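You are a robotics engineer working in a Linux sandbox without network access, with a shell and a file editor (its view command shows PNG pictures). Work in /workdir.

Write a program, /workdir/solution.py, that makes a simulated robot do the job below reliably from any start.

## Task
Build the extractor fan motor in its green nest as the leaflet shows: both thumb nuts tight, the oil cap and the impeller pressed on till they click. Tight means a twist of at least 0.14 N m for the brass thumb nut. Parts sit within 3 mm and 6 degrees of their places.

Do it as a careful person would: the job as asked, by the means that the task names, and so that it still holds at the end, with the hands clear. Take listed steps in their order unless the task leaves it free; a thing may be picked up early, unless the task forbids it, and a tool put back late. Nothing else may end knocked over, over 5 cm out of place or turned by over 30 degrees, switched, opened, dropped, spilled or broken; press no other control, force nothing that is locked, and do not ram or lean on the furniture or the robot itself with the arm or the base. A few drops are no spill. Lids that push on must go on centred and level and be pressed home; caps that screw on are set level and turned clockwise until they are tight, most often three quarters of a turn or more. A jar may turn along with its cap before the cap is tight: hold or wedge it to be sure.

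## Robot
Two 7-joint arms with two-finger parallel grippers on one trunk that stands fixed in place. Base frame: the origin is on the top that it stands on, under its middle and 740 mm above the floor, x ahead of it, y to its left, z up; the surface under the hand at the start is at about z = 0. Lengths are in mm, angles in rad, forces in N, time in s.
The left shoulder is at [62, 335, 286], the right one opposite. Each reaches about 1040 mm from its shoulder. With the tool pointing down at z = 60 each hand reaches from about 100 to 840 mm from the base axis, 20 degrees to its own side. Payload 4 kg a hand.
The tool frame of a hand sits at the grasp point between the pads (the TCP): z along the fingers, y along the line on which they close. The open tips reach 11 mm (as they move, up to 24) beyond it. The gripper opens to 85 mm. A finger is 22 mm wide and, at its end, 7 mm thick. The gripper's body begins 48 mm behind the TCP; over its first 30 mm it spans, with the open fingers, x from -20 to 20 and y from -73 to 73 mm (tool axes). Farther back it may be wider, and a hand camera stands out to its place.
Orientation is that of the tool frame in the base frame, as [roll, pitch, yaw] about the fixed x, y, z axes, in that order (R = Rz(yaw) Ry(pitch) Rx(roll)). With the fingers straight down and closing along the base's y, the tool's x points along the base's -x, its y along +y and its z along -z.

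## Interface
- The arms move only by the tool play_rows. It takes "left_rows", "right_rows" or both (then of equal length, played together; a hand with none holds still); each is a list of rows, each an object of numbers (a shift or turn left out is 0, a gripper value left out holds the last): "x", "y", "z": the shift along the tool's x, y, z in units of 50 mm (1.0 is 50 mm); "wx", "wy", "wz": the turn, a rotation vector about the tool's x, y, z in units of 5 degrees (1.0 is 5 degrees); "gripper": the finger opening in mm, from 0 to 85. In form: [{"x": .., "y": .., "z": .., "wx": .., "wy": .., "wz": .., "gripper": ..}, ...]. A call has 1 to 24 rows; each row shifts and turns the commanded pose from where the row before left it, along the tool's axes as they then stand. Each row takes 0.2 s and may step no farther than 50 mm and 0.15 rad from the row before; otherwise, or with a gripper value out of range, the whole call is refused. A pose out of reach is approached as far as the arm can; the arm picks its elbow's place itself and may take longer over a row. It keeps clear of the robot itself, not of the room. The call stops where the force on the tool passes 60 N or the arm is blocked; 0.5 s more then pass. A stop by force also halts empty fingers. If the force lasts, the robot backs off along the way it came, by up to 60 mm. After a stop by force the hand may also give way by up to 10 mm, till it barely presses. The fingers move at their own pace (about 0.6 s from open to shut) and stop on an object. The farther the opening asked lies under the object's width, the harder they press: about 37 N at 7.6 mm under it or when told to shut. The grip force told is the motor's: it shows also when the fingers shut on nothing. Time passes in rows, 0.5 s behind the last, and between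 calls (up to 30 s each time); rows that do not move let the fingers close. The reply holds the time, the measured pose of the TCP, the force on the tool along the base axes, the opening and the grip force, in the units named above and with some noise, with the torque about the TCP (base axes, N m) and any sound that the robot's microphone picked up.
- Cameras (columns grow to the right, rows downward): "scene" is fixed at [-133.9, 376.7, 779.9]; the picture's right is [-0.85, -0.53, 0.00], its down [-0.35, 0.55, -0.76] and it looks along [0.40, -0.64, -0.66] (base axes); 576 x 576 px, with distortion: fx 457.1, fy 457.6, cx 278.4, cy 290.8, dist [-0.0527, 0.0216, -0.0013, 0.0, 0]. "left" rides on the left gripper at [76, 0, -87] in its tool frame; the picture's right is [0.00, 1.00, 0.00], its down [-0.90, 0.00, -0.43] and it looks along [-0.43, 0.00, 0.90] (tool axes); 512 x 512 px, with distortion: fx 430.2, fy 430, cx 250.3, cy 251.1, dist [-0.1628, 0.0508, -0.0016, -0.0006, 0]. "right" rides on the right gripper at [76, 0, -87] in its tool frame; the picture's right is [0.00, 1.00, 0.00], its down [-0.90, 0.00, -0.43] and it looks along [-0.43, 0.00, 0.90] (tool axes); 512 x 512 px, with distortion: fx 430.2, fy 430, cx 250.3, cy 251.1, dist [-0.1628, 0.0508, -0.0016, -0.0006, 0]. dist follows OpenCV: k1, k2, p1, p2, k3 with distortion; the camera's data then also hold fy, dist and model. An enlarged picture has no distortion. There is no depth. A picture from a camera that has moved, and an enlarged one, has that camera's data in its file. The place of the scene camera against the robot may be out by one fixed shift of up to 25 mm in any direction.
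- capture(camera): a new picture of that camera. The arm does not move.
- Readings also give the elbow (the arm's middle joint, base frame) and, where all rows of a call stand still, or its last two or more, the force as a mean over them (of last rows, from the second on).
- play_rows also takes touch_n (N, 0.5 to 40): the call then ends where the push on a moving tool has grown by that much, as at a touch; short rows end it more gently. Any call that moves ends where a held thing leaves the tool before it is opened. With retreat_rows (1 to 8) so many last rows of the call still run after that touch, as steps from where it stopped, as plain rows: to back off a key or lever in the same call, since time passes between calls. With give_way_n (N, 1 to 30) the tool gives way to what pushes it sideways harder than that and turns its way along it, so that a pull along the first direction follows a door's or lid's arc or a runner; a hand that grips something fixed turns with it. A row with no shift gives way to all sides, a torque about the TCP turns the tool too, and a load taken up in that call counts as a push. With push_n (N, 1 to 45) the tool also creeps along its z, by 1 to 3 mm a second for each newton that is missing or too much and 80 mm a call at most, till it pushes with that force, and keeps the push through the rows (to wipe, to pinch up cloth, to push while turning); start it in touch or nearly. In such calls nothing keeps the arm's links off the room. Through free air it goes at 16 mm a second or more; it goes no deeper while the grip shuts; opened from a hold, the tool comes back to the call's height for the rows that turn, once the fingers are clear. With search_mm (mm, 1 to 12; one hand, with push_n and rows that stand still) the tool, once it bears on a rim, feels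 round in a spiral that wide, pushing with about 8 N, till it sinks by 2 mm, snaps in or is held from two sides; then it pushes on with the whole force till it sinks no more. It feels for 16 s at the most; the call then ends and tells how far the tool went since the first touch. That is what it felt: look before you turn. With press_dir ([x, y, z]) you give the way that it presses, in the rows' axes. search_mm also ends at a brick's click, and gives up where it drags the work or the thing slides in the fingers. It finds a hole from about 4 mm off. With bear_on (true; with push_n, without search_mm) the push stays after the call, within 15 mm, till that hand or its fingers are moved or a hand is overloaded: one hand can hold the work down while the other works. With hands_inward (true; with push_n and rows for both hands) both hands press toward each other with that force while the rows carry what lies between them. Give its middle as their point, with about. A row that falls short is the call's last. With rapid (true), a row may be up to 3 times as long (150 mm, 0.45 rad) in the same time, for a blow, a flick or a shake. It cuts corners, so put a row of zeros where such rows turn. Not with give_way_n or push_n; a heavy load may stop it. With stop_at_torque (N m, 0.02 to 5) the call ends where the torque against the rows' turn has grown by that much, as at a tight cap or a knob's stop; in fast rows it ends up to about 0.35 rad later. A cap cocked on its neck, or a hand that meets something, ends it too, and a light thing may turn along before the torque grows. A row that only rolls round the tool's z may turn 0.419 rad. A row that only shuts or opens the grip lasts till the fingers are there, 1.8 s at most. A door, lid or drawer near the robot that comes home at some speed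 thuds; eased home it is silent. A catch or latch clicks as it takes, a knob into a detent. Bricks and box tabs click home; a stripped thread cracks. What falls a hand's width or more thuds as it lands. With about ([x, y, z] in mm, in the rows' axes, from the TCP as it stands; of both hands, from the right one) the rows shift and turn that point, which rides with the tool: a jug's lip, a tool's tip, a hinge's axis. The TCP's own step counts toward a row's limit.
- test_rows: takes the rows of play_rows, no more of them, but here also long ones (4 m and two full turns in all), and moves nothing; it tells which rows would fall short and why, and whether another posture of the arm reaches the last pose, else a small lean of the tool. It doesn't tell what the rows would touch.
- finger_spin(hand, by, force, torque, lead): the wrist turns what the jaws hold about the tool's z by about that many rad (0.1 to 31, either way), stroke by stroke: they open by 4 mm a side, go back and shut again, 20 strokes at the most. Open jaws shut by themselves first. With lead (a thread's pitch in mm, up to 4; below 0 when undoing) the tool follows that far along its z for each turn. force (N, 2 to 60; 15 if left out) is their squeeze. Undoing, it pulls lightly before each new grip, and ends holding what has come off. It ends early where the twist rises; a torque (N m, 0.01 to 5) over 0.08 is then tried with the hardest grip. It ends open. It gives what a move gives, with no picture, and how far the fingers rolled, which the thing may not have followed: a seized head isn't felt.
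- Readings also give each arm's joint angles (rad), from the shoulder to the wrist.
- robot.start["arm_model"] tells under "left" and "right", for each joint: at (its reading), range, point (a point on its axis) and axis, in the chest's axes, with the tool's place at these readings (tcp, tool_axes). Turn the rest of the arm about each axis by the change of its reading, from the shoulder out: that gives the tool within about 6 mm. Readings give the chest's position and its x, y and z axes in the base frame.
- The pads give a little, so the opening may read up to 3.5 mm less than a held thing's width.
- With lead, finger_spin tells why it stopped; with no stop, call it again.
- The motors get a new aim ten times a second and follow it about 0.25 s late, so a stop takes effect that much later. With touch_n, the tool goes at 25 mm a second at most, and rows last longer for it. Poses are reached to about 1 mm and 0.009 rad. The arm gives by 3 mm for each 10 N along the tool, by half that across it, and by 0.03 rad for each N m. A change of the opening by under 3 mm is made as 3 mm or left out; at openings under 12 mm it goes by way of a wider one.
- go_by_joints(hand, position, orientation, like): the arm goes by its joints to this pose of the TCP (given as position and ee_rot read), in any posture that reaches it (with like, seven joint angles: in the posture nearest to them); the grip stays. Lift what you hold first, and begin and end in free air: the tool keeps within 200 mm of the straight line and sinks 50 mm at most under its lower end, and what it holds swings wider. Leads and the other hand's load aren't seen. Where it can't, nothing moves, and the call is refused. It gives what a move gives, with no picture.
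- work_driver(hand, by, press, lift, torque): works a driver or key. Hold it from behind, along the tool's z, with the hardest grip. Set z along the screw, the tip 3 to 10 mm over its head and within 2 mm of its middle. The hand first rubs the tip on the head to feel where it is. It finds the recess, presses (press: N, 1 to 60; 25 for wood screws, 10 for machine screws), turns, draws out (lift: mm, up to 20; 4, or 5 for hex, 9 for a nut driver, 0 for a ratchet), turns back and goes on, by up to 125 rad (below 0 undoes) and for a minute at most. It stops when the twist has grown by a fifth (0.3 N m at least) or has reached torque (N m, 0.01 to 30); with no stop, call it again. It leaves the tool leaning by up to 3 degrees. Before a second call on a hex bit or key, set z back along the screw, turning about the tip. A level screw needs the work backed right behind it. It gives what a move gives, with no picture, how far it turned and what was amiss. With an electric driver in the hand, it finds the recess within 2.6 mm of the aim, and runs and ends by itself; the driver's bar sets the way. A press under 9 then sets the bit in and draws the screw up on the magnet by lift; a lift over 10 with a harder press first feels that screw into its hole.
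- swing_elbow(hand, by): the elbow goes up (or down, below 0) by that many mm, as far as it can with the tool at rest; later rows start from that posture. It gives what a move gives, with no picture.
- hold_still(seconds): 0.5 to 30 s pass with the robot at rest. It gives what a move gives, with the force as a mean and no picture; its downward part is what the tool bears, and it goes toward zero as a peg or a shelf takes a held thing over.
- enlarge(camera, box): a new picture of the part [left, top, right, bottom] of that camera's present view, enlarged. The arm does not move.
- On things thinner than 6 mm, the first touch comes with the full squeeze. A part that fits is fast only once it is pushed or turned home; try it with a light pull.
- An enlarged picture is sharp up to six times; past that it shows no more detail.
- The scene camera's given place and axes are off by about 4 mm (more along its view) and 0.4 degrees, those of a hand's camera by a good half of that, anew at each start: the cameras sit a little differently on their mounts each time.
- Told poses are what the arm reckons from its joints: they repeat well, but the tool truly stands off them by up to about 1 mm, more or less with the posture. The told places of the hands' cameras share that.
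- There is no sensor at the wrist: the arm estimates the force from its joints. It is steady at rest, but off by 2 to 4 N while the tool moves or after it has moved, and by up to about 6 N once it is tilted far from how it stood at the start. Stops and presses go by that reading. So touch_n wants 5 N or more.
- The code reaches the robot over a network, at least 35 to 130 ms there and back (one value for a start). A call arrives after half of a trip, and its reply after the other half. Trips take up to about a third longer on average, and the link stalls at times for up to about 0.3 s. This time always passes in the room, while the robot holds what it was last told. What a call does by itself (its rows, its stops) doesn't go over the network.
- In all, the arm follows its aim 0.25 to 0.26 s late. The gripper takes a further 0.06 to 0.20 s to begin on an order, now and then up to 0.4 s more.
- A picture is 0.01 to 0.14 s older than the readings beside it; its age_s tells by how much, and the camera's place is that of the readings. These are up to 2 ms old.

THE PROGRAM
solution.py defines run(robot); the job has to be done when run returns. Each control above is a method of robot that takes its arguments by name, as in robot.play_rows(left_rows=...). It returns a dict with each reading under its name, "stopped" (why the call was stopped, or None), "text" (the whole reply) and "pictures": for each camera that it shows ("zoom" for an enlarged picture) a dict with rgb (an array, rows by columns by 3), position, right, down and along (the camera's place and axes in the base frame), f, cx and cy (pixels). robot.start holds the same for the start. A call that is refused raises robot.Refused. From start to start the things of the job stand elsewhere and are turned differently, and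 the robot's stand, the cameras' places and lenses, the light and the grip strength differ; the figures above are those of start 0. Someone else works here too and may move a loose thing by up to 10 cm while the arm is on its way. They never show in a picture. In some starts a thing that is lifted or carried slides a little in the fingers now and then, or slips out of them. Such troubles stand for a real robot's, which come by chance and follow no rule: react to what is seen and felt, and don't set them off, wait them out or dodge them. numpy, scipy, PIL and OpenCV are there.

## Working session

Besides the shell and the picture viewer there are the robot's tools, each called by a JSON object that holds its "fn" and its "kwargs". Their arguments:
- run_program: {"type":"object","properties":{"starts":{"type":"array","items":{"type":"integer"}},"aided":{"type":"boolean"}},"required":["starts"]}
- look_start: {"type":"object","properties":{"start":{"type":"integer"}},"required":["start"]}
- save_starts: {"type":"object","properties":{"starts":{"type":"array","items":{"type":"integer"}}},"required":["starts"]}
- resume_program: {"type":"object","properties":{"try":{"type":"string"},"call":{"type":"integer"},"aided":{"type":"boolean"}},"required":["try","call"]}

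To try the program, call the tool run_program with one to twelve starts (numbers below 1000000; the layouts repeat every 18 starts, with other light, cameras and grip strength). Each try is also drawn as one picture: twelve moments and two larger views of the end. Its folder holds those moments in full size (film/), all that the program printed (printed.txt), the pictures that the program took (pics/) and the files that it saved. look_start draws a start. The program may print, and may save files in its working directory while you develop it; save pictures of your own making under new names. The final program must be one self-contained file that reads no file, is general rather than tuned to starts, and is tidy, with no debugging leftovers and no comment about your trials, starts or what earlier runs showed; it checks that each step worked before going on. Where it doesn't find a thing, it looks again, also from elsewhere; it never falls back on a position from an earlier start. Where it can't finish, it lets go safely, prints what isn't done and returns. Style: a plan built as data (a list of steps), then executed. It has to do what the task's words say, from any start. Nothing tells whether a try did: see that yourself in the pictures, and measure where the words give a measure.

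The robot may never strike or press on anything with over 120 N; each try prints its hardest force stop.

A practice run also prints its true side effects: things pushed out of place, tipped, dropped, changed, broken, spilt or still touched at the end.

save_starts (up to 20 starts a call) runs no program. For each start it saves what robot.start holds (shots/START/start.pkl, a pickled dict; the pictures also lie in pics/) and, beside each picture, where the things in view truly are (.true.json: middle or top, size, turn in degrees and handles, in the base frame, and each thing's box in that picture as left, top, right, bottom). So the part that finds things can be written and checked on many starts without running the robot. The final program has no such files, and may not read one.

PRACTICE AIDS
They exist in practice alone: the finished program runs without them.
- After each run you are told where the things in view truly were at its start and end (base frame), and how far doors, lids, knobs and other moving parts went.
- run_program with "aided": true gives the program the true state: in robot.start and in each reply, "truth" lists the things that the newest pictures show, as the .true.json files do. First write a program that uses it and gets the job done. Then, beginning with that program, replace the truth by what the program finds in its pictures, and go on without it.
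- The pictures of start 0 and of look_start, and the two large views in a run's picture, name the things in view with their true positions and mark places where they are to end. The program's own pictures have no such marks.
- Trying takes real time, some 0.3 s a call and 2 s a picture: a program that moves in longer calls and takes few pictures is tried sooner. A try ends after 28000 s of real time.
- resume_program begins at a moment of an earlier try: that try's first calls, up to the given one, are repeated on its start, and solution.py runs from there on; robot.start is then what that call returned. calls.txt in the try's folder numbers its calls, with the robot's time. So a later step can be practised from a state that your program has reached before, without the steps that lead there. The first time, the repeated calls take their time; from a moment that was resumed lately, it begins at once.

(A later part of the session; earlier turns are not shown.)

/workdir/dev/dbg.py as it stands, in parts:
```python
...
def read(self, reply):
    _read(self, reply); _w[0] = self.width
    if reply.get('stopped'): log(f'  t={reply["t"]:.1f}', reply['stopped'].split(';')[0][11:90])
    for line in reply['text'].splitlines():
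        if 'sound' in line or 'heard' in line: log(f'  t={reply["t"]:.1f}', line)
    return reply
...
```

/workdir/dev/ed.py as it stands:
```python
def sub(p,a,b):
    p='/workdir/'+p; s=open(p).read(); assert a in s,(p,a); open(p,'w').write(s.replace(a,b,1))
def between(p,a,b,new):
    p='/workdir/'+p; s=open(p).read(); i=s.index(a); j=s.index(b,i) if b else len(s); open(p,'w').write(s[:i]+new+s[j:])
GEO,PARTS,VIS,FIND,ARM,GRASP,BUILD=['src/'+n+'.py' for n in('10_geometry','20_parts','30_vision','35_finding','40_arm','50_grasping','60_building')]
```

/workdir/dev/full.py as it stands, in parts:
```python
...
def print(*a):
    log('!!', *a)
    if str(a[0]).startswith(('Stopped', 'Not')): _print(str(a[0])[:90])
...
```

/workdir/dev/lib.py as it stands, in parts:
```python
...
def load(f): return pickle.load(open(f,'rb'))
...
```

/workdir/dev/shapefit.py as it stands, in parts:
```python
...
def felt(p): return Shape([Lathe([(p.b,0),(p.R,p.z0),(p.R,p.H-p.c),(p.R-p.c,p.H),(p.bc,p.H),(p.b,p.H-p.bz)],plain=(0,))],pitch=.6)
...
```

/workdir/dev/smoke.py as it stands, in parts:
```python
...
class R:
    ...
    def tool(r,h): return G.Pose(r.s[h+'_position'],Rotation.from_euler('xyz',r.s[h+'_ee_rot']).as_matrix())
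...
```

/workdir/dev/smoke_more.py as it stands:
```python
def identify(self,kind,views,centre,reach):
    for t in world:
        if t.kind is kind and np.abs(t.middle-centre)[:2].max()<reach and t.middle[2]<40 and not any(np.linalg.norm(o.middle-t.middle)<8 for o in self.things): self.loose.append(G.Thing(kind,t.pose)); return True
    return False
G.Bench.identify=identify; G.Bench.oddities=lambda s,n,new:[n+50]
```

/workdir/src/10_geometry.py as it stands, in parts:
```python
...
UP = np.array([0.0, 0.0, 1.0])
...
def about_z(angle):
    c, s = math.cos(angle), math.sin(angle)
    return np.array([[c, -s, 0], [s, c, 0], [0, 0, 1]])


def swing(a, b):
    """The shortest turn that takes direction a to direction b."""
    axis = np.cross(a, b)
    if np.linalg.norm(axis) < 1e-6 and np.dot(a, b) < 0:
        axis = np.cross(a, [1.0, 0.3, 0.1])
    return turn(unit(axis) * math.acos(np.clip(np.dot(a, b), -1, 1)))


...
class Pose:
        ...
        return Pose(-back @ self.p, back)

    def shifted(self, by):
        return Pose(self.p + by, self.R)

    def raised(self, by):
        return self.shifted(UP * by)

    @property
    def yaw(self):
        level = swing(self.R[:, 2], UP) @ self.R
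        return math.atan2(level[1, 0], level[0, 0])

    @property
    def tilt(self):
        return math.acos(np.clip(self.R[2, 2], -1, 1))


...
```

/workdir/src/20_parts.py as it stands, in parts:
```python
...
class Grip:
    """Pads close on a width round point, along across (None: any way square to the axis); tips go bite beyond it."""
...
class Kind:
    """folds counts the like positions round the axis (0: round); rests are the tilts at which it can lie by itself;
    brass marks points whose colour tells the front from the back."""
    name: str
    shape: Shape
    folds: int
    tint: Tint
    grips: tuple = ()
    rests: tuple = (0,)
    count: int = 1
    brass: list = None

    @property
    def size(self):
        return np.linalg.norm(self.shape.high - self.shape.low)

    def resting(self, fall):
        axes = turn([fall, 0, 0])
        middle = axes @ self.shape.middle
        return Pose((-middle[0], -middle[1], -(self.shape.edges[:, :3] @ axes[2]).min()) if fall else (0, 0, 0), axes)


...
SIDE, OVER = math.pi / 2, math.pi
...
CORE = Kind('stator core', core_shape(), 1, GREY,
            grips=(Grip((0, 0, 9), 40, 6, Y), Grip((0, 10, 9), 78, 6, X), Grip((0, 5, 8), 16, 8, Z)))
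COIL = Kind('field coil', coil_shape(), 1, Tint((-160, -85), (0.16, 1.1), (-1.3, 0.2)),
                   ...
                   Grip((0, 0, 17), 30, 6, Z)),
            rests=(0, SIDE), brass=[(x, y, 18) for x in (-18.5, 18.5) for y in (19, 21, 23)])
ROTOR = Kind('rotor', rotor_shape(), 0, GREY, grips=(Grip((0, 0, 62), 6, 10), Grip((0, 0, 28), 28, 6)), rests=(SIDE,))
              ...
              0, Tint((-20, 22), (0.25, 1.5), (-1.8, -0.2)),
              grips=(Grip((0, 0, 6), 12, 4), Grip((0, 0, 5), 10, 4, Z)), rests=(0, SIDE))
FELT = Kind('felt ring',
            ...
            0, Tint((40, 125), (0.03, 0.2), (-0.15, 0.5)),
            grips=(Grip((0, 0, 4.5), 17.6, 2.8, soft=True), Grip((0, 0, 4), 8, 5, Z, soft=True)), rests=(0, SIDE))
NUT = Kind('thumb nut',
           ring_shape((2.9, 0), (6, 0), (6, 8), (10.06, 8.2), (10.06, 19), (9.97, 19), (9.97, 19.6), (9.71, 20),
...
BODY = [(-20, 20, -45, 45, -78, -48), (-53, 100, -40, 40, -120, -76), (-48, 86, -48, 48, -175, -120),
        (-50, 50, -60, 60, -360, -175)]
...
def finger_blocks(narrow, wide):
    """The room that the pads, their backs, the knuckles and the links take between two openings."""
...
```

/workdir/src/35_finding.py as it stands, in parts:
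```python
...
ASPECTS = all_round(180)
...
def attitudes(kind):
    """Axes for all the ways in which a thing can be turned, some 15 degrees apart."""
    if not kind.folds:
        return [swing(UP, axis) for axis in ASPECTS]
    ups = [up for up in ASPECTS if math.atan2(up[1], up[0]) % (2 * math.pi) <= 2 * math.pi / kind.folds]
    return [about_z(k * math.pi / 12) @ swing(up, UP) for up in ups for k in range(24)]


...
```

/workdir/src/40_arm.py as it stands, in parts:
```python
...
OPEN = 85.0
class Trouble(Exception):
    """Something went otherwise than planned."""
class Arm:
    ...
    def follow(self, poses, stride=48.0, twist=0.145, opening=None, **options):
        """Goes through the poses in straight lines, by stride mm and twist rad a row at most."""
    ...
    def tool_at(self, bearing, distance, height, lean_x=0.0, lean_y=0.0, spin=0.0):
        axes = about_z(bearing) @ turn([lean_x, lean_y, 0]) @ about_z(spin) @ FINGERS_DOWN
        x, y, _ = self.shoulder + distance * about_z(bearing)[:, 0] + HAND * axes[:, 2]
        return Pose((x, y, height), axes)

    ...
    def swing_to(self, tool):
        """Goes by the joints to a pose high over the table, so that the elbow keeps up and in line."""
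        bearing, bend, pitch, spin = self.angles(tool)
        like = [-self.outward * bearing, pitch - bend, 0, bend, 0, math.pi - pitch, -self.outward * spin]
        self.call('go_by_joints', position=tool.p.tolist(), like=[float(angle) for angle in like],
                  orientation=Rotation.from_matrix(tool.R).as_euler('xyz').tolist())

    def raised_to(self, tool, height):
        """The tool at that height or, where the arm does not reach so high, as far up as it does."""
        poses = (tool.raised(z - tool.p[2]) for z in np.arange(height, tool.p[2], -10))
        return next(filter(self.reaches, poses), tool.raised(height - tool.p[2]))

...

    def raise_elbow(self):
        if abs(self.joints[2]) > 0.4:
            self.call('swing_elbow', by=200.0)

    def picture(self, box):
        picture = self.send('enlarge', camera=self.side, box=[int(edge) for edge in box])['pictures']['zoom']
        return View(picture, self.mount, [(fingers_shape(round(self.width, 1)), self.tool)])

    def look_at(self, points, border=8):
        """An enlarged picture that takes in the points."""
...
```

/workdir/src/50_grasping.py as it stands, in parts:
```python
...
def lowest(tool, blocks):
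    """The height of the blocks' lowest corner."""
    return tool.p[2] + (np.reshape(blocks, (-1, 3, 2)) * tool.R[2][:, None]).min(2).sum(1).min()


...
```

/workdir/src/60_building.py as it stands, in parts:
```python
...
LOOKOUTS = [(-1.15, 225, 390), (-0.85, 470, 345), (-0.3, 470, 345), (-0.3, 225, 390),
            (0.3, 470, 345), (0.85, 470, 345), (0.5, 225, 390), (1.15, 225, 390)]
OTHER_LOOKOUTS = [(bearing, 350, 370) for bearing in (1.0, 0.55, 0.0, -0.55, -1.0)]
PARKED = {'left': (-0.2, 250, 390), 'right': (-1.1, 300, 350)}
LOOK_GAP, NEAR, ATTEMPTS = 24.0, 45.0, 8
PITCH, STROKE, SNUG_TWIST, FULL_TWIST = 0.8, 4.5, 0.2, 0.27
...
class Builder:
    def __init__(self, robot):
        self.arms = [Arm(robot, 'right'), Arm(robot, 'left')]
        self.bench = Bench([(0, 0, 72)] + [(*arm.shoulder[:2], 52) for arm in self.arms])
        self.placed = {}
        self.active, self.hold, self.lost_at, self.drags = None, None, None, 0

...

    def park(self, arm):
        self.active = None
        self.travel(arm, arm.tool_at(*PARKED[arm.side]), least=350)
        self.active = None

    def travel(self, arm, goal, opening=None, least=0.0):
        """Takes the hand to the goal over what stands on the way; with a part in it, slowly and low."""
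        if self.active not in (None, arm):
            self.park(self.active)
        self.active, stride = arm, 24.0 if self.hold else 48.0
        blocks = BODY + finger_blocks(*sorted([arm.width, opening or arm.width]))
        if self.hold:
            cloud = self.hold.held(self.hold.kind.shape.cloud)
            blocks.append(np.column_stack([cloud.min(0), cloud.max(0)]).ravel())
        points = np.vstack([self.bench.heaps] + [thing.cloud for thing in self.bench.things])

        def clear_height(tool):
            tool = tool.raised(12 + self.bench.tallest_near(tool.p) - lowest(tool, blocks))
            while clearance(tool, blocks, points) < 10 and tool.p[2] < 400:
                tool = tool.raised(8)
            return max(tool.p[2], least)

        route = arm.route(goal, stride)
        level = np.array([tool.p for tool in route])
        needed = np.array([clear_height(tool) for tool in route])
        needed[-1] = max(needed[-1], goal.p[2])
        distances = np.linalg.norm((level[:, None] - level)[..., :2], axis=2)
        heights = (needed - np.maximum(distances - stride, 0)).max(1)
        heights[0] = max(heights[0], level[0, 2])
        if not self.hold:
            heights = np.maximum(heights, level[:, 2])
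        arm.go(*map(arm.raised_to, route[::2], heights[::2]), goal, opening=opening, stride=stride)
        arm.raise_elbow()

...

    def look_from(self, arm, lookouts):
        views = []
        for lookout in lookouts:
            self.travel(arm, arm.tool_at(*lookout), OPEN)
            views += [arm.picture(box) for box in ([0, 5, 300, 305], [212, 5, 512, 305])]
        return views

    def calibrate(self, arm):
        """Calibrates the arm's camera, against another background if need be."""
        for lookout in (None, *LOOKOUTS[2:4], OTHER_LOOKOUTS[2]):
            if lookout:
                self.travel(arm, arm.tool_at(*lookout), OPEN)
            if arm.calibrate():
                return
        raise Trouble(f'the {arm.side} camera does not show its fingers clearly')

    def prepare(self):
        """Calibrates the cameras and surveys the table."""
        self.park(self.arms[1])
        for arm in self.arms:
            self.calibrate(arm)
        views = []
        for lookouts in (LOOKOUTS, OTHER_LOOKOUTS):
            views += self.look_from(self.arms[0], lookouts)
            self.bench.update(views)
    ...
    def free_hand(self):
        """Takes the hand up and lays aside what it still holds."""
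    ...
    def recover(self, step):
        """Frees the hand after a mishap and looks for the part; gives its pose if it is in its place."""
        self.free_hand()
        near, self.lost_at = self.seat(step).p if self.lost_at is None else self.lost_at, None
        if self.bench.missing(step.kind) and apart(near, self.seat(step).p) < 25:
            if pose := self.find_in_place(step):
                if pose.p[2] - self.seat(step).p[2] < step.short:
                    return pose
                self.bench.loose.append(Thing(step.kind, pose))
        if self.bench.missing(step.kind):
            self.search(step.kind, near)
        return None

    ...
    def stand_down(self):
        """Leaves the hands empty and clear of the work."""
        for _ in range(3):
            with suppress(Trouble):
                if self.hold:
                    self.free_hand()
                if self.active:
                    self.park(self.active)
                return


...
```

```bash
cd /workdir; ls runs/037_start114 | head -40; ls runs/037_start114/pics | wc -l; cat dev/dbg.py | head -230
```

```text
calls.txt
film
film.png
fit001.jpg
fit001.pkl
fit002.jpg
fit002.pkl
fit003.jpg
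fit003.pkl
fit004.jpg
fit004.pkl
fit005.jpg
fit005.pkl
fit006.jpg
fit006.pkl
fit007.jpg
fit007.pkl
fit008.jpg
fit008.pkl
fit009.jpg
fit009.pkl
fit010.jpg
fit010.pkl
fit011.jpg
fit011.pkl
fit012.jpg
fit012.pkl
fit013.jpg
fit013.pkl
fit014.jpg
fit014.pkl
fit015.jpg
fit015.pkl
fit016.jpg
fit016.pkl
fit017.jpg
fit017.pkl
fit018.jpg
fit018.pkl
fit019.jpg
434

# ---- development hooks
import pickle, time, sys
np.set_printoptions(precision=2, suppress=True, linewidth=200)
_fit, _n, _log = fit, [0], open('log.txt', 'w')
_last, _cands, _cal = [''], [], []
def log(*a):
    line = ' '.join(map(str, a))
    if line != _last[0]: _log.write(line + '\n'); _log.flush()
    _last[0] = line
def keep(name, view, **more):
    pickle.dump(dict(rgb=view.rgb, p=view.camera.p, R=view.camera.R, f=view.f, c=view.centre, **more), open(name+'.pkl','wb'))
def fit(bodies, pose, views, slack, tilt, spin, covers=(), span=0.0, pivot=None, rough=False):
    r = _fit(bodies, pose, views, slack, tilt, spin, covers, span, pivot, rough)
    who = sys._getframe(1).f_code.co_name
    if who == '<genexpr>' or who == '<listcomp>': who = sys._getframe(3).f_code.co_name
    if who == 'refit': who = sys._getframe(2).f_code.co_name
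    names = [sys._getframe(k).f_code.co_name for k in range(1, 4)]
    if 'settled' in names: _cands.append(r); return r
    if 'calibrate' in names: _cal.append(r.score); return r
    if who not in ('check', 'calibrate', 'best', 'identify'):
        _n[0] += 1
        B = [(bodies, Pose())] if isinstance(bodies, Shape) else bodies
        name = next((k.name for k in KINDS if k.shape is B[0][0]), 'shaft end') + (f'+{len(B)-1}' if len(B) > 1 else '')
        log(f'  fit{_n[0]:03d} {who} {name} score {r.score:.2f} moved', r.pose(B[0][0].middle) - pose(B[0][0].middle), 'turned', np.degrees(turn_of(r.pose.R @ pose.R.T)), 'at', r.pose.p)
        v = views[0]
        im = cv2.resize((255*(v.rgb[:, :, ::-1]/255.)**.8).astype(np.uint8), None, fx=1.5, fy=1.5, interpolation=cv2.INTER_CUBIC)
        pts, _ = v.visible([(s, r.pose @ p) for s, p in B], covers)
        for u in (v.project(pts)+.5)*1.5-.5:
            i, j = int(round(u[0])), int(round(u[1])); im[j:j+2, i:i+2] = (255, 0, 255)
        cv2.imwrite(f'fit{_n[0]:03d}.jpg', im)
        names = [next((k.name for k in KINDS if k.shape is s), None) for s, _ in B]
        tool = v.covers[0][1] if v.covers else Pose()
        keep(f'fit{_n[0]:03d}', v, tool=(tool.p, tool.R), w=_w[0], start=(pose.p, pose.R), end=(r.pose.p, r.pose.R), bodies=[(n, p.p, p.R) for n, (_, p) in zip(names, B)],
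             covers=[(next((k.name for k in KINDS if k.shape is s), None), p.p, p.R) for s, p in covers])
    return r
_w, _read, _t = [85.], Arm.read, {}
def read(self, reply):
    _read(self, reply); _w[0] = self.width
    if reply.get('stopped'): log(f'  t={reply["t"]:.1f}', reply['stopped'].split(';')[0][11:90])
    for line in reply['text'].splitlines():
        if 'sound' in line or 'heard' in line: log(f'  t={reply["t"]:.1f}', line)
    return reply
Arm.read = read
def traced(cls, name):
    f = getattr(cls, name)
    def g(self, *a, **k):
        t = time.time()
        what = [getattr(x, 'name', None) or getattr(getattr(x, 'kind', None), 'name', '') for x in a]
        more = ''
        for x in a:
            if isinstance(x, Hold): more += f' {x.arm.side} lean {math.degrees(x.lean):.0f} w {x.grip.width} open {x.opening}'
            if isinstance(x, np.ndarray): more += f' {x.round()}'
            if isinstance(x, Thing): more += f' at {x.middle.round()} tilt {math.degrees(x.pose.tilt):.0f}'
        log(f'{name} {what[0] if what else ""}{more} [{t-_t0:.0f}s]')
        return f(self, *a, **k)
    setattr(cls, name, g)
_t0 = time.time()
for _name in ('pick', 'lay_down', 'insert', 'search', 'inspect', 'drag', 'prepare', 'recover', 'screw', 'press', 'confirm'):
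    if hasattr(Builder, _name): traced(Builder, _name)
_calibrate = Arm.calibrate
def calibrate(self):
    _cal.clear(); r = _calibrate(self); log('   calibrate', self.side, round(max(_cal), 2), self.mount.p); return r
Arm.calibrate = calibrate
_slide = Builder.slide_down
def slide_down(self, seat, path, short):
    log('   hover', self.hold.pose.p - seat.p); r = _slide(self, seat, path, short); log('   gap', r, self.hold.pose.p - seat.p); return r
Builder.slide_down = slide_down
_confirm = Builder.confirm
def confirm(self, step, pose):
    _confirm(self, step, pose); off = self.seat(step).inverse() @ self.placed[step.name].pose
    log('   confirm', step.name, '0.0', off.p)
Builder.confirm = confirm
_update, _u = Bench.update, [0]
def update(self, views):
    _u[0] += 1
    for k, v in enumerate(views): keep(f'sv{k}' if _u[0] == 1 else f'look{_u[0]}_{k}', v)
    before = list(self.things)
    _update(self, views)
    log('  update: new', [(t.kind.name, t.middle.round().tolist(), round(math.degrees(t.pose.tilt))) for t in self.things if t not in before] if _u[0] > 1 else '', 'gone', [t.kind.name for t in before if t not in self.things], 'missing', [k.name for k in KINDS if self.missing(k)])
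Bench.update = update

_identify, _i = Bench.identify, [0]
def identify(self, kind, views, centre, reach):
    _i[0] += 1; t = time.time()
    true = [(x['centre'], x['tilt'], x['yaw']) for x in _truth.get('now', []) if kind.name.split()[-1] in x['name'] and 'block' not in x['name'] and np.linalg.norm((x['centre'] - centre)[:2]) < 110]
    for k, v in enumerate(views): keep(f'id{_i[0]:02d}_{k}', v, kind=kind.name, centre=centre, true=true, things=[(x.kind.name, x.pose.p, x.pose.R, x in self.fixed) for x in self.things])
    r = _identify(self, kind, views, centre, reach)
    top = sorted(_cands, key=lambda s: -s.evidence)[:1]; _cands.clear()
    log(f'  id{_i[0]:02d} {r}', [(s.pose(kind.shape.middle).round().tolist(), round(math.degrees(s.pose.tilt)), round(s.score, 2)) for s in top], 'true', true, f'{time.time()-t:.0f}s')
    return r
Bench.identify = identify
_truth = {}
def _named():
    g = globals(); out = {}
    for k in KINDS:
        out[('kind', k.name)] = k
        for i, x in enumerate(k.grips): out[('grip', k.name, i)] = x
    for s in PLAN: out[('step', s.name)] = s
    for n, c in g.items():
        if isinstance(c, type) and c.__module__ == Pose.__module__: out[('class', n)] = c
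    return out
class _Counted:
    def __init__(self, robot, n=0): self._r, self._n = robot, n
    def __getattr__(self, name):
        f = getattr(self._r, name)
        if not callable(f) or isinstance(f, type): return f
        def g(*a, **k):
            r = f(*a, **k); self._n += 1; return r
        return g
def checkpoint(b, note=''):
    robot = b.arms[0].robot; ids = {id(v): k for k, v in _named().items()}; ids[id(robot)] = ('robot',)
    class P(pickle.Pickler):
        def persistent_id(self, o): return ids.get(id(o))
    ground, b.bench.ground = b.bench.ground, None
    with open(f'state{robot._n}.pkl', 'wb') as f: P(f).dump(b)
    b.bench.ground = ground
    log(f'#### checkpoint {robot._n} {note}')
def restore(robot, path):
    robot = _Counted(robot, int(path.split('state')[-1][:-4])); names = _named(); names[('robot',)] = robot
    class U(pickle.Unpickler):
        def persistent_load(self, k): return names[k]
    b = U(open(path, 'rb')).load(); b.bench.ground = Bench([]).ground; _u[0] = 1
    return b
```

```bash
cd /workdir; python3 - <<'E'
import pickle, cv2, numpy as np
rows=[]
for i in (8,12,10,14):
    ims=[]
    for k in range(3):
        d=pickle.load(open(f'runs/037_start114/id{i:02d}_{k}.pkl','rb'))
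        c=np.array(d['true'][0][0],float)
        q=(c-d['p'])@d['R']; u=q[:2]/q[2]*d['f']+d['c']
        r=int(22*d['f']/q[2])
        im=d['rgb'][int(u[1])-r:int(u[1])+r,int(u[0])-r:int(u[0])+r].astype(np.float32)
        im=(im-im.min())/(im.max()-im.min())*255
        ims.append(cv2.resize(im.astype(np.uint8),(220,220),interpolation=cv2.INTER_CUBIC))
    print(i,d['true'])
    rows.append(np.vstack(ims))
cv2.imwrite('/tmp/felt.png',np.hstack(rows)[:,:,::-1])
E
```

```text
8 [([439.0, -121.0, 4.0], 0, -33.0)]
12 [([320.0, -99.0, 4.0], 180, 27.0)]
10 [([359.0, -141.0, 4.0], 0, -61.0)]
14 [([360.0, -180.0, 4.0], 0, 77.0)]
```

View /tmp/felt.png

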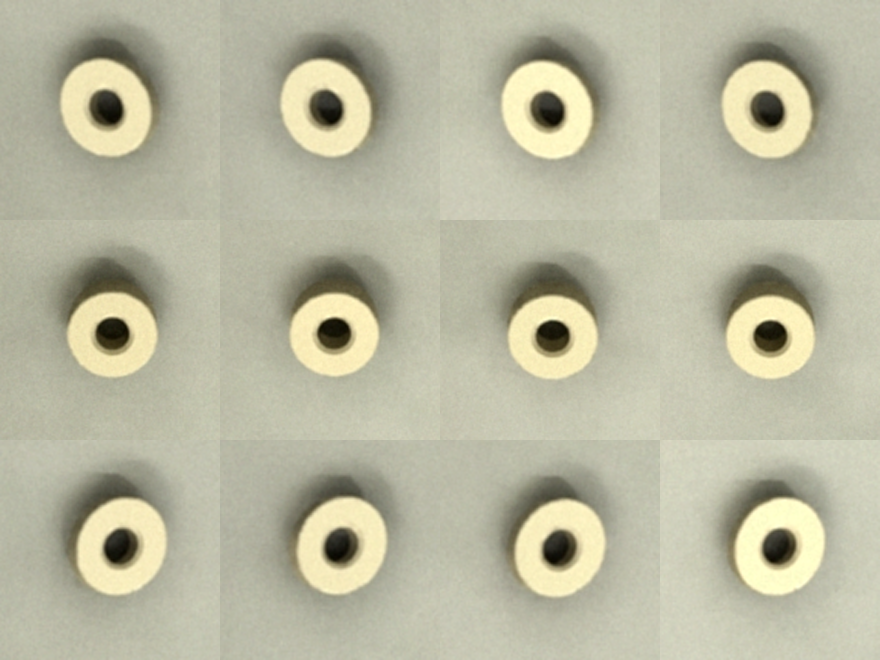

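```bash
cd /workdir; python3 - <<'E'
import pickle, glob, json, numpy as np
zs=[];tops={}
for d in sorted(glob.glob('shots/*')):
    s=pickle.load(open(d+'/start.pkl','rb'))
    zs.append([s['left_position'][2],s['right_position'][2], s['left_joint angles'][2], s['right_joint angles'][2]])
    for f in glob.glob(d+'/pics/*.true.json'):
        j=json.load(open(f))
        L=j if isinstance(j,list) else next(v for v in j.values() if isinstance(v,list) and v and isinstance(v[0],dict))
        for t in L:
            if 'size' in t:
                z=t.get('top',t.get('middle',[0,0,0]))[2]
                tops[t['name']]=max(tops.get(t['name'],0), z+(0 if 'top' in t else t['size'][2]/2))
zs=np.array(zs); print(zs.min(0),zs.max(0),len(zs))
print(sorted(tops.items(), key=lambda x:-x[1])[:12])
print(t)
E
cat dev/smoke.py; cat dev/full.py; cat dev/ed.py
```

```text
[ 2.535e+02  2.482e+02 -5.600e-01  1.730e-01] [3.591e+02 3.571e+02 3.050e-01 1.606e+00] 38
[('extractor motor leaflet', 132.5), ('cabin fan leaflet', 132.5), ('small fan motor', 60.0), ('small cage rotor', 47.5), ('studded bracket', 35.5), ('domed wire guard', 30.0), ('motor shell', 20.0), ('field coil', 17.0), ('bridge bracket', 13.5), ('impeller', 12.0), ('brass thumb nut', 10.0), ('rotor block', 10.0)]
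{'name': 'yellow duster', 'centre': [471.0, -728.0, 21.0], 'corners': [[327.0, -788.0, 9.0], [535.0, -848.0, 1.0], [564.0, -618.0, 10.0], [363.0, -685.0, 1.0]], 'top_z': 72.0, 'own_corners': [[562.0, -642.0, 1.0], [478.0, -707.0, 2.0], [535.0, -848.0, 1.0], [363.0, -685.0, 1.0]], 'lies_open': 0.25}
"""Runs solution.py against a kinematic mock whose vision is faked: catches Python errors in the logic. smoke.py LAYOUT SEED [DROP]"""
import sys,os,runpy,types
sys.path.insert(0,'/workdir/dev'); import lib
from lib import np,Rotation,turn,load,math
os.makedirs('/workdir/tmp/smoke',exist_ok=True); os.chdir('/workdir/tmp/smoke')
G=types.ModuleType('sol'); sys.modules['sol']=G; exec(compile(open('/workdir/solution.py').read(),'solution.py','exec'),G.__dict__)
s=int(sys.argv[1]); rng=np.random.default_rng(int(sys.argv[2])); DROP=float(sys.argv[3]) if len(sys.argv)>3 else 0.0
T=lib.true_builder(s).bench; K={k.name:k for k in G.KINDS}; B=[None]; world=[G.Thing(K[t.kind.name],G.Pose(t.pose.p,t.pose.R)) for t in T.loose]
class R:
    class Refused(Exception): pass
    def __init__(r):
        r.start=load(f'/workdir/shots/{s%18}/start.pkl'); r.s={k:v for k,v in r.start.items() if k not in('pictures','arm_model')}; r.held=None; r.s['text']=''
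    def tool(r,h): return G.Pose(r.s[h+'_position'],Rotation.from_euler('xyz',r.s[h+'_ee_rot']).as_matrix())
    def play_rows(r,left_rows=None,right_rows=None,**o):
        h,rows=('left',left_rows) if left_rows else ('right',right_rows); P=r.tool(h); out={'stopped':None}; assert 1<=len(rows)<=24
        for w in rows:
            d=np.array([w.get(k,0) for k in 'xyz'])*50; q=np.radians([5*w.get(k,0) for k in('wx','wy','wz')]); assert np.linalg.norm(d)<=50.01 and np.linalg.norm(q)<(.419 if not q[:2].any() and not d.any() else .15)
            P=P@G.Pose(d,turn(q))
            if r.held: r.held[0].pose=P@r.held[1]
            if 'gripper' in w:
                g=w['gripper']; r.held=None; r.s[h+'_grip_width']=g
                c=[(np.linalg.norm(P.inverse()(t.pose(gr.point))-[0,0,G.tip_reach(gr.width)-gr.bite])+abs(g-gr.shut),t,gr) for t in world for gr in t.kind.grips if g<gr.width-1 and (abs(P.R[:,1]@t.pose.R[:,2])<.4 if gr.across is None else abs(P.R[:,1]@t.pose.R@gr.across)>.9)]
                c=min(c,key=lambda x:x[0],default=(99,))
                if c[0]<14: _,t,gr=c; r.held=(t,P.inverse()@t.pose); r.s[h+'_grip_width']=gr.width-.3; r.g=g
            if r.held and not o and np.linalg.norm(d)>1 and rng.random()<DROP:
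                t=r.held[0]; t.pose=G.standing(*(t.middle[:2] if np.linalg.norm((t.middle-T.nest.middle)[:2])>110 else B[0].bench.free_spots(t.middle,None)[0][:2]),0,rng.uniform(0,6))@t.kind.resting(rng.choice(t.kind.rests)*(t.kind is not G.IMPELLER)); r.held=None; r.s[h+'_grip_width']=r.g; out['stopped']='            the held thing left'; break
        if 'touch_n' in o and r.held: P=P.raised(3 if r.held[0].pose.p[2]>5 else 1); r.held[0].pose=P@r.held[1]
        if o.get('push_n',0)>(15 if rng.random()<.5 else 20): out['heard']='snap'
        r.s[h+'_position']=list(P.p); r.s[h+'_ee_rot']=list(Rotation.from_matrix(P.R).as_euler('xyz'))
        if B[0]: a=[a for a in B[0].arms if a.side==h][0]; j=list(r.s[h+'_joint angles']); j[2]=0; j[6]=-a.outward*a.posture(P)[5]; r.s[h+'_joint angles']=j
        return {**r.s,**out}
    def enlarge(r,camera,box):
        c=r.tool(camera)@lib.CAM0; return {'pictures':{'zoom':dict(rgb=np.zeros((512,512,3),np.uint8),position=c.p,right=c.R[:,0],down=c.R[:,1],along=c.R[:,2],f=430,cx=256,cy=256)}}
    def hold_still(r,seconds): return dict(r.s)
    def swing_elbow(r,hand,by): return dict(r.s)
    def finger_spin(r,hand,**k): return {**r.s,'stopped':'            the twist rose'}
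def fit(bodies,pose,views,*a,**k):
    shape=bodies if isinstance(bodies,G.Shape) else bodies[0][0]
    if shape in(G.NEST.shape,G.SHAFT_END) or not any(shape is k.shape for k in G.KINDS) or not isinstance(bodies,G.Shape) and len(bodies)>1: return G.Fit(pose,.8)
    near=[t for t in world if t.kind.shape is shape and np.linalg.norm(t.middle-pose(shape.middle))<10]
    return G.Fit(pose,.8 if near else .1)
def update(self,views):
    self.nest=self.nest or G.Thing(G.NEST,G.Pose(T.nest.pose.p,T.nest.pose.R)); self.open,self.heaps,self.used=T.open,T.heaps,T.used
    self.loose=[G.Thing(t.kind,t.pose) for t in world if t.middle[2]<12 or np.linalg.norm((t.middle-T.nest.middle)[:2])>60]
G.fit=fit; G.Bench.update=update; G.Thing.has_its_colour=lambda *a:True; G.Arm.calibrate=lambda s:True
init=G.Builder.__init__
def __init__(self,robot): init(self,robot); B[0]=self
G.Builder.__init__=__init__
if 'checkpoint' in G.__dict__: G.checkpoint=lambda *a:None
if 'LAST' in G.__dict__: G.LAST=13
if os.path.exists('/workdir/dev/smoke_more.py'): exec(open('/workdir/dev/smoke_more.py').read())
G.run(R())
if os.path.exists('log.txt'): os.system('grep -A14 "Traceback" log.txt | tail -14; grep "!!" log.txt | cut -c1-110 | tail -8')

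# ---- development main
LAST = 13
_carry = Builder.carry_out
def carry_out(self, step):
    _truth['t0'] = time.time(); checkpoint(self, step.name)
    try: _carry(self, step)
    except Trouble: raise
    except Exception:
        import traceback; log(traceback.format_exc()); _print('CRASH'); raise
Builder.carry_out = carry_out
_print = print
def print(*a):
    log('!!', *a)
    if str(a[0]).startswith(('Stopped', 'Not')): _print(str(a[0])[:90])
_send = Arm.send
def send(self, control, **k):
    if time.time() - _truth.get('t0', time.time()) > 620 or time.time() - _t0 > 2500: raise RuntimeError('out of time')
    r = _send(self, control, **k)
    if control == 'enlarge':
        _truth['now'] = r.get('truth') or []
        for t in _truth['now']: _truth.setdefault('all', []).append(t)
    if control == 'play_rows' and r[self.side + '_gripper_force'] > _truth.get('grip', 0) + 3 and r[self.side + '_grip_width'] > 8:
        _truth['grip'] = r[self.side + '_gripper_force']; log('   grip force', _truth['grip'])
    return r
Arm.send = send
_recover = Builder.recover
def recover(self, step):
    checkpoint(self, 'recover ' + step.name); log('   hand at', self.active.tool.p)
    _truth['all'] = []
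    try: return _recover(self, step)
    finally:
        seen = {(t['name'], *t['centre'], t['tilt']) for t in _truth['all'] if step.kind.name.split()[-1] in t['name'] and 'block' not in t['name']}
        if seen: log('   truth', seen)
Builder.recover = recover
_run = run
def run(robot):
    del PLAN[LAST:]
    try: _run(_Counted(robot))
    except Exception:
        import traceback; log(traceback.format_exc()); _print('CRASH')
def sub(p,a,b):
    p='/workdir/'+p; s=open(p).read(); assert a in s,(p,a); open(p,'w').write(s.replace(a,b,1))
def between(p,a,b,new):
    p='/workdir/'+p; s=open(p).read(); i=s.index(a); j=s.index(b,i) if b else len(s); open(p,'w').write(s[:i]+new+s[j:])
GEO,PARTS,VIS,FIND,ARM,GRASP,BUILD=['src/'+n+'.py' for n in('10_geometry','20_parts','30_vision','35_finding','40_arm','50_grasping','60_building')]
```

```bash
cd /workdir/dev; cat > x.py <<'E'
from ed import *
between(BUILD, "    def park(self, arm):", "        blocks = BODY + finger_blocks(*sorted", '''    def use(self, arm):
        """Gets the other hand out of the way."""
        if self.active is not arm:
            self.park()
            self.active = arm

    def park(self):
        self.visit(self.active, PARKED[self.active.side])

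    def visit(self, arm, lookout):
        """Takes the open hand up and over to a lookout; by the joints if it can, which sets the arm straight."""
        self.use(arm)
        goal = arm.tool_at(*lookout)
        with suppress(Trouble):
            if arm.tool.p[2] < HIGH:
                arm.follow([arm.raised_to(arm.tool, HIGH)])
            if arm.tool.p[2] > HIGH - 45:
                arm.swing_to(goal)
        self.travel(arm, goal, OPEN)

    def travel(self, arm, goal, opening=None):
        """Takes the hand to the goal over what stands on the way; with a part in it, slowly and low."""
        self.use(arm)
        stride = 24.0 if self.hold else 48.0
''')
sub(BUILD, "            return max(tool.p[2], least)\n", "            return tool.p[2]\n")
sub(BUILD, "self.active, self.hold, self.lost_at, self.drags = None, None, None, 0", "self.active, self.hold, self.lost_at, self.drags = self.arms[1], None, None, 0")
sub(BUILD, "LOOK_GAP, NEAR, ATTEMPTS = 24.0, 45.0, 8", "HIGH, LOOK_GAP, NEAR, ATTEMPTS = 335.0, 24.0, 45.0, 8")
between(BUILD, "    def look_from(self", "        views = []\n        for lookouts in (LOOKOUTS", '''    def look_from(self, arm, lookouts):
        views = []
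        for lookout in lookouts:
            with suppress(Trouble):
                self.visit(arm, lookout)
                views += [arm.picture(box) for box in ([0, 5, 300, 305], [212, 5, 512, 305])]
        if not views:
            raise Trouble(f'the {arm.side} arm does not get to where it should look from')
        return views

    def calibrate(self, arm):
        """Calibrates the arm's camera, against another background if need be."""
        for lookout in (PARKED[arm.side], *LOOKOUTS[2:4], OTHER_LOOKOUTS[2]):
            with suppress(Trouble):
                self.visit(arm, lookout)
                if arm.calibrate():
                    return
        raise Trouble(f'the {arm.side} camera does not show its fingers clearly')

    def prepare(self):
        """Calibrates the cameras and surveys the table."""
        for arm in reversed(self.arms):
            self.calibrate(arm)
''')
sub(BUILD, """            self.travel(arm, arm.tool_at(*lookout), OPEN)
            views.append(arm.look_at(corners, 0))""", """            self.visit(arm, lookout)
            views.append(arm.look_at(corners, 0))""")
sub(BUILD, """                if self.active:
                    self.park(self.active)
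""", """                self.park()
""")
sub(BUILD, """        self.free_hand()
        near, self.lost_at""", """        self.free_hand()
        if self.active.askew:
            self.park()
        near, self.lost_at""")
sub(ARM, """    def raise_elbow(self):
        if abs(self.joints[2]) > 0.4:
""", """    @property
    def askew(self):
        \"\"\"Whether the elbow has swung aside.\"\"\"
        return abs(self.joints[2]) > 0.4

    def raise_elbow(self):
        if self.askew:
""")
sub(PARTS, '''    brass marks points whose colour tells the front from the back."""''', '''    brass marks points whose colour tells the front from the back; a two-ended part is the same upside down."""''')
sub(PARTS, "    brass: list = None\n", "    brass: list = None\n    two_ended: bool = False\n")
sub(PARTS, "Grip((0, 5, 8), 16, 8, Z)))", "Grip((0, 5, 8), 16, 8, Z)),\n            two_ended=True)")
sub(PARTS, "for y in (19, 21, 23)])", "for y in (19, 21, 23)], two_ended=True)")
sub(PARTS, "Grip((0, 0, 5), 10, 4, Z)), rests=(0, SIDE))", "Grip((0, 0, 5), 10, 4, Z)), rests=(0, SIDE), two_ended=True)")
sub(PARTS, "8, 5, Z, soft=True)), rests=(0, SIDE))", "8, 5, Z, soft=True)),\n            rests=(0, SIDE), two_ended=True)")
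between(FIND, "    if not kind.folds:\n        return [swing(UP, axis)", "    return [about_z(k * math.pi / 12)", '''    ups = [up for up in ASPECTS if up[2] > -0.15 or not kind.two_ended]
    if not kind.folds:
        return [swing(UP, axis) for axis in ups]
    ups = [up for up in ups if math.atan2(up[1], up[0]) % (2 * math.pi) <= 2 * math.pi / kind.folds]
''')
E
python3 x.py; cd ..; grep -n "park\|least" src/60_building.py dev/dbg.py dev/drops.py dev/lib.py | head -20
python3 - <<'E'
s=open('/workdir/dev/smoke.py').read()
s=s.replace("    def swing_elbow(r,hand,by)", """    def go_by_joints(r,hand,position,orientation,like):
        r.s[hand+'_position']=position; r.s[hand+'_ee_rot']=orientation; r.s[hand+'_joint angles']=like; return {**r.s,'stopped':None}
    def swing_elbow(r,hand,by)""")
open('/workdir/dev/smoke.py','w').write(s)
E
dev/mk.sh dbg.py full.py; OMP_NUM_THREADS=1 timeout 300 python3 dev/smoke.py 16 2 0.01; cat dev/t34.py; dev/ev2.sh 037_start123 | head -70
```

```text
src/60_building.py:60:            self.park()
src/60_building.py:63:    def park(self):
src/60_building.py:497:            self.park()
src/60_building.py:531:                self.park()
2243 solution.py
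!! stator core: the right arm was stopped:             the held thing left
!! oil cap: the right arm was stopped:             the held thing left
!! oil cap: the right arm was stopped:             the held thing left
!! The motor is built.
from lib import *
def idviews(run,n): return [kept(f'/workdir/runs/{run}/id{n:02d}_{k}.pkl') for k in range(3)]
def idbench(V):
    B=Bench([(0,0,72),(60,330,52),(60,-330,52)]); B.open[:]=True; K={k.name:k for k in KINDS}
    for n,p,R,fixed in V[0].more['things']:
        t=Thing(K[n],Pose(p,R))
        if K[n] is NEST: B.nest=t
        else: (B.built if fixed else B.loose).append(t)
    return B,K[V[0].more['kind']]
if __name__=='__main__':
  rows=[]
  for a in sys.argv[1:]:
    run,n=a.split(':'); V=idviews(run,int(n)); B,k=idbench(V); t0=time.time(); LOGGING[:]=[]; r=B.identify(k,V,V[0].more['centre'],NEAR)
    if not LOGGING: print(a,'nothing'); continue
    top=max(LOGGING,key=lambda s:s.evidence); t=Thing(k,top.pose); print(a,r,t.middle,round(math.degrees(t.pose.tilt)),round(top.score,2),V[0].more['true'],f'{time.time()-t0:.0f}s')
    row=[]
    for v in V:
        u=v.project(t.middle).astype(int); r=int(k.size*.65/v.pixel_size(t.middle))
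        for im in (over(v,[t.body],[x.body for x in B.things if np.linalg.norm(x.middle-t.middle)>3],z=2),cv2.resize(v.rgb[:,:,::-1].copy(),None,fx=2,fy=2,interpolation=cv2.INTER_CUBIC))[:2 if v is V[1] else 1]:
            im=cv2.copyMakeBorder(im,600,600,600,600,0); row.append(cv2.resize(im[600+2*(u[1]-r):600+2*(u[1]+r),600+2*(u[0]-r):600+2*(u[0]+r)],(330,330),interpolation=cv2.INTER_AREA))
    rows.append(np.hstack(row))
  cv2.imwrite('/workdir/tmp/m.png',np.vstack(rows))
prepare [0s]
 calibrate right 0.95 [ 1.65 -0.37 2.22]
 calibrate left 0.97 [-0.29 1.52 -3.89]
 update: new gone [] missing []
pick studded bracket at [289. -51. 35.] tilt 0 right lean 0 w 17.9 open 29.9 [119s]
insert studded bracket [133s]
 OK studded bracket 0
pick bronze bush at [243. 104. 8.] tilt 0 right lean 0 w 17.9 open 29.9 [153s]
insert lower bush [159s]
 t=97 row 22 (right hand): the held thing left the tool
 t=97 heard: thud
!! lower bush: the right arm was stopped: stopped in row 22 (right hand): the held thing left the tool; the commanded pose is now 
 update: new [('bronze bush', [261, -147, 7], 179), ('shaft spacer', [244, -162, 4], 0)] gone ['shaft spacer'] missing []
 id01 True [([262, -147, 8], 180, 0.65)] true [([260, -146, 9], 180, 111)] 13s
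pick bronze bush at [155. 73. 8.] tilt 0 left lean 0 w 17.9 open 29.9 [198s]
 t=144.3 row 5 (left hand): the held thing left the tool
!! lower bush: the left arm was stopped: stopped in row 5 (left hand): the held thing left the tool; the commanded pose is now the
 update: new [('bronze bush', [155, 74, 8], 0)] gone [] missing []
 id02 True [([155, 74, 7], 1, 0.77)] true [([154, 74, 9], 0, 52)] 4s
pick bronze bush at [155. 74. 7.] tilt 1 left lean 0 w 17.9 open 29.9 [233s]
insert lower bush [244s]
 OK lower bush 0
pick stator core at [ 107. -156. 7.] tilt 0 left lean 18 w 40 open 52 [265s]
insert stator core [276s]
 OK stator core 0
pick field coil at [406. 19. 17.] tilt 0 right lean 0 w 40.1 open 52.1 [297s]
insert field coil [309s]
 OK field coil 0
pick rotor at [ 216. -131. 47.] tilt 0 right lean 0 w 6 open 18 [334s]
insert rotor [343s]
 OK rotor 0
 id03 True [([244, -162, 5], 1, 0.67)] true [([243, -162, 5], 0, 66)] 7s
pick shaft spacer at [ 244. -162. 5.] tilt 1 left lean 0 w 12 open 18 [381s]
insert spacer [394s]
 OK spacer 0
pick bridge bracket at [ 126. -251. 11.] tilt 0 left lean 18 w 23.6 open 35.6 [421s]
insert bridge bracket [430s]
 OK bridge bracket 0
pick thumb nut at [ 352. -258. 9.] tilt 0 right lean 0 w 20 open 32 [457s]
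insert first thumb nut [469s]
 t=404.6 row 7 (right hand): the held thing left the tool
!! first thumb nut: the right arm was stopped: stopped in row 7 (right hand): the held thing left the tool; the commanded pose is 
 update: new [] gone [] missing ['thumb nut']
 id04 True [([344, -271, 8], 90, 0.5)] true [([343, -270, 10], 90, -180), ([368, -355, 10], 0, 176)] 8s
pick thumb nut at [ 369. -357. 9.] tilt 0 right lean 0 w 20 open 32 [503s]
 t=447.2 row 5 (right hand): the held thing left the tool
!! first thumb nut: the right arm was stopped: stopped in row 5 (right hand): the held thing left the tool; the commanded pose is 
 id05 True [([374, -376, 8], 90, 0.49)] true [([373, -374, 10], 90, -165)] 4s
pick thumb nut at [ 374. -376. 8.] tilt 90 right lean 55 w 20 open 26 [537s]
lay_down [548s]
 t=488.9 row 17 (right hand): the held thing left the tool
!! first thumb nut: the right arm was stopped: stopped in row 17 (right hand): the held thing left the tool; the commanded pose is
 id06 False [([369, -403, 15], 80, 0.22)] true [([297, -346, 10], 90, -87)] 4s
 id07 True [([298, -348, 10], 91, 0.5)] true [([343, -270, 10], 90, -180), ([297, -346, 10], 90, -87)] 6s
pick thumb nut at [ 298. -348. 10.] tilt 91 right lean 56 w 20 open 32 [591s]
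lay_down [603s]
 id08 True [([340, 1, 9], 1, 0.73)] true [([338, 1, 10], 0, 30)] 8s
pick thumb nut at [340. 1. 9.] tilt 1 right lean 0 w 20 open 32 [636s]
insert first thumb nut [646s]
 t=687.1 t the wrist rose to the torque asked for
 t=699.8 t the wrist rose to the torque asked for
 OK first thumb nut 0
pick thumb nut at [ 344. -271. 8.] tilt 90 right lean 100 w 20 open 32 [839s]
 t=723.4 row 5 (right hand): the held thing left the tool
!! second thumb nut: the right arm was stopped: stopped in row 5 (right hand): the held thing left the tool; the commanded pose is
 id09 True [([341, -278, 9], 62, 0.55)] true [([339, -277, 10], 62, 175), ([325, -187, 81], 0, 25)] 11s
pick thumb nut at [ 341. -278. 9.] tilt 62 right lean 62 w 20 open 32 [901s]
lay_down [921s]
 id10 True [([361, -319, 9], 90, 0.54)] true [([359, -318, 10], 90, -13)] 10s
pick thumb nut at [ 361. -319. 9.] tilt 90 right lean 55 w 20 open 32 [959s]
```

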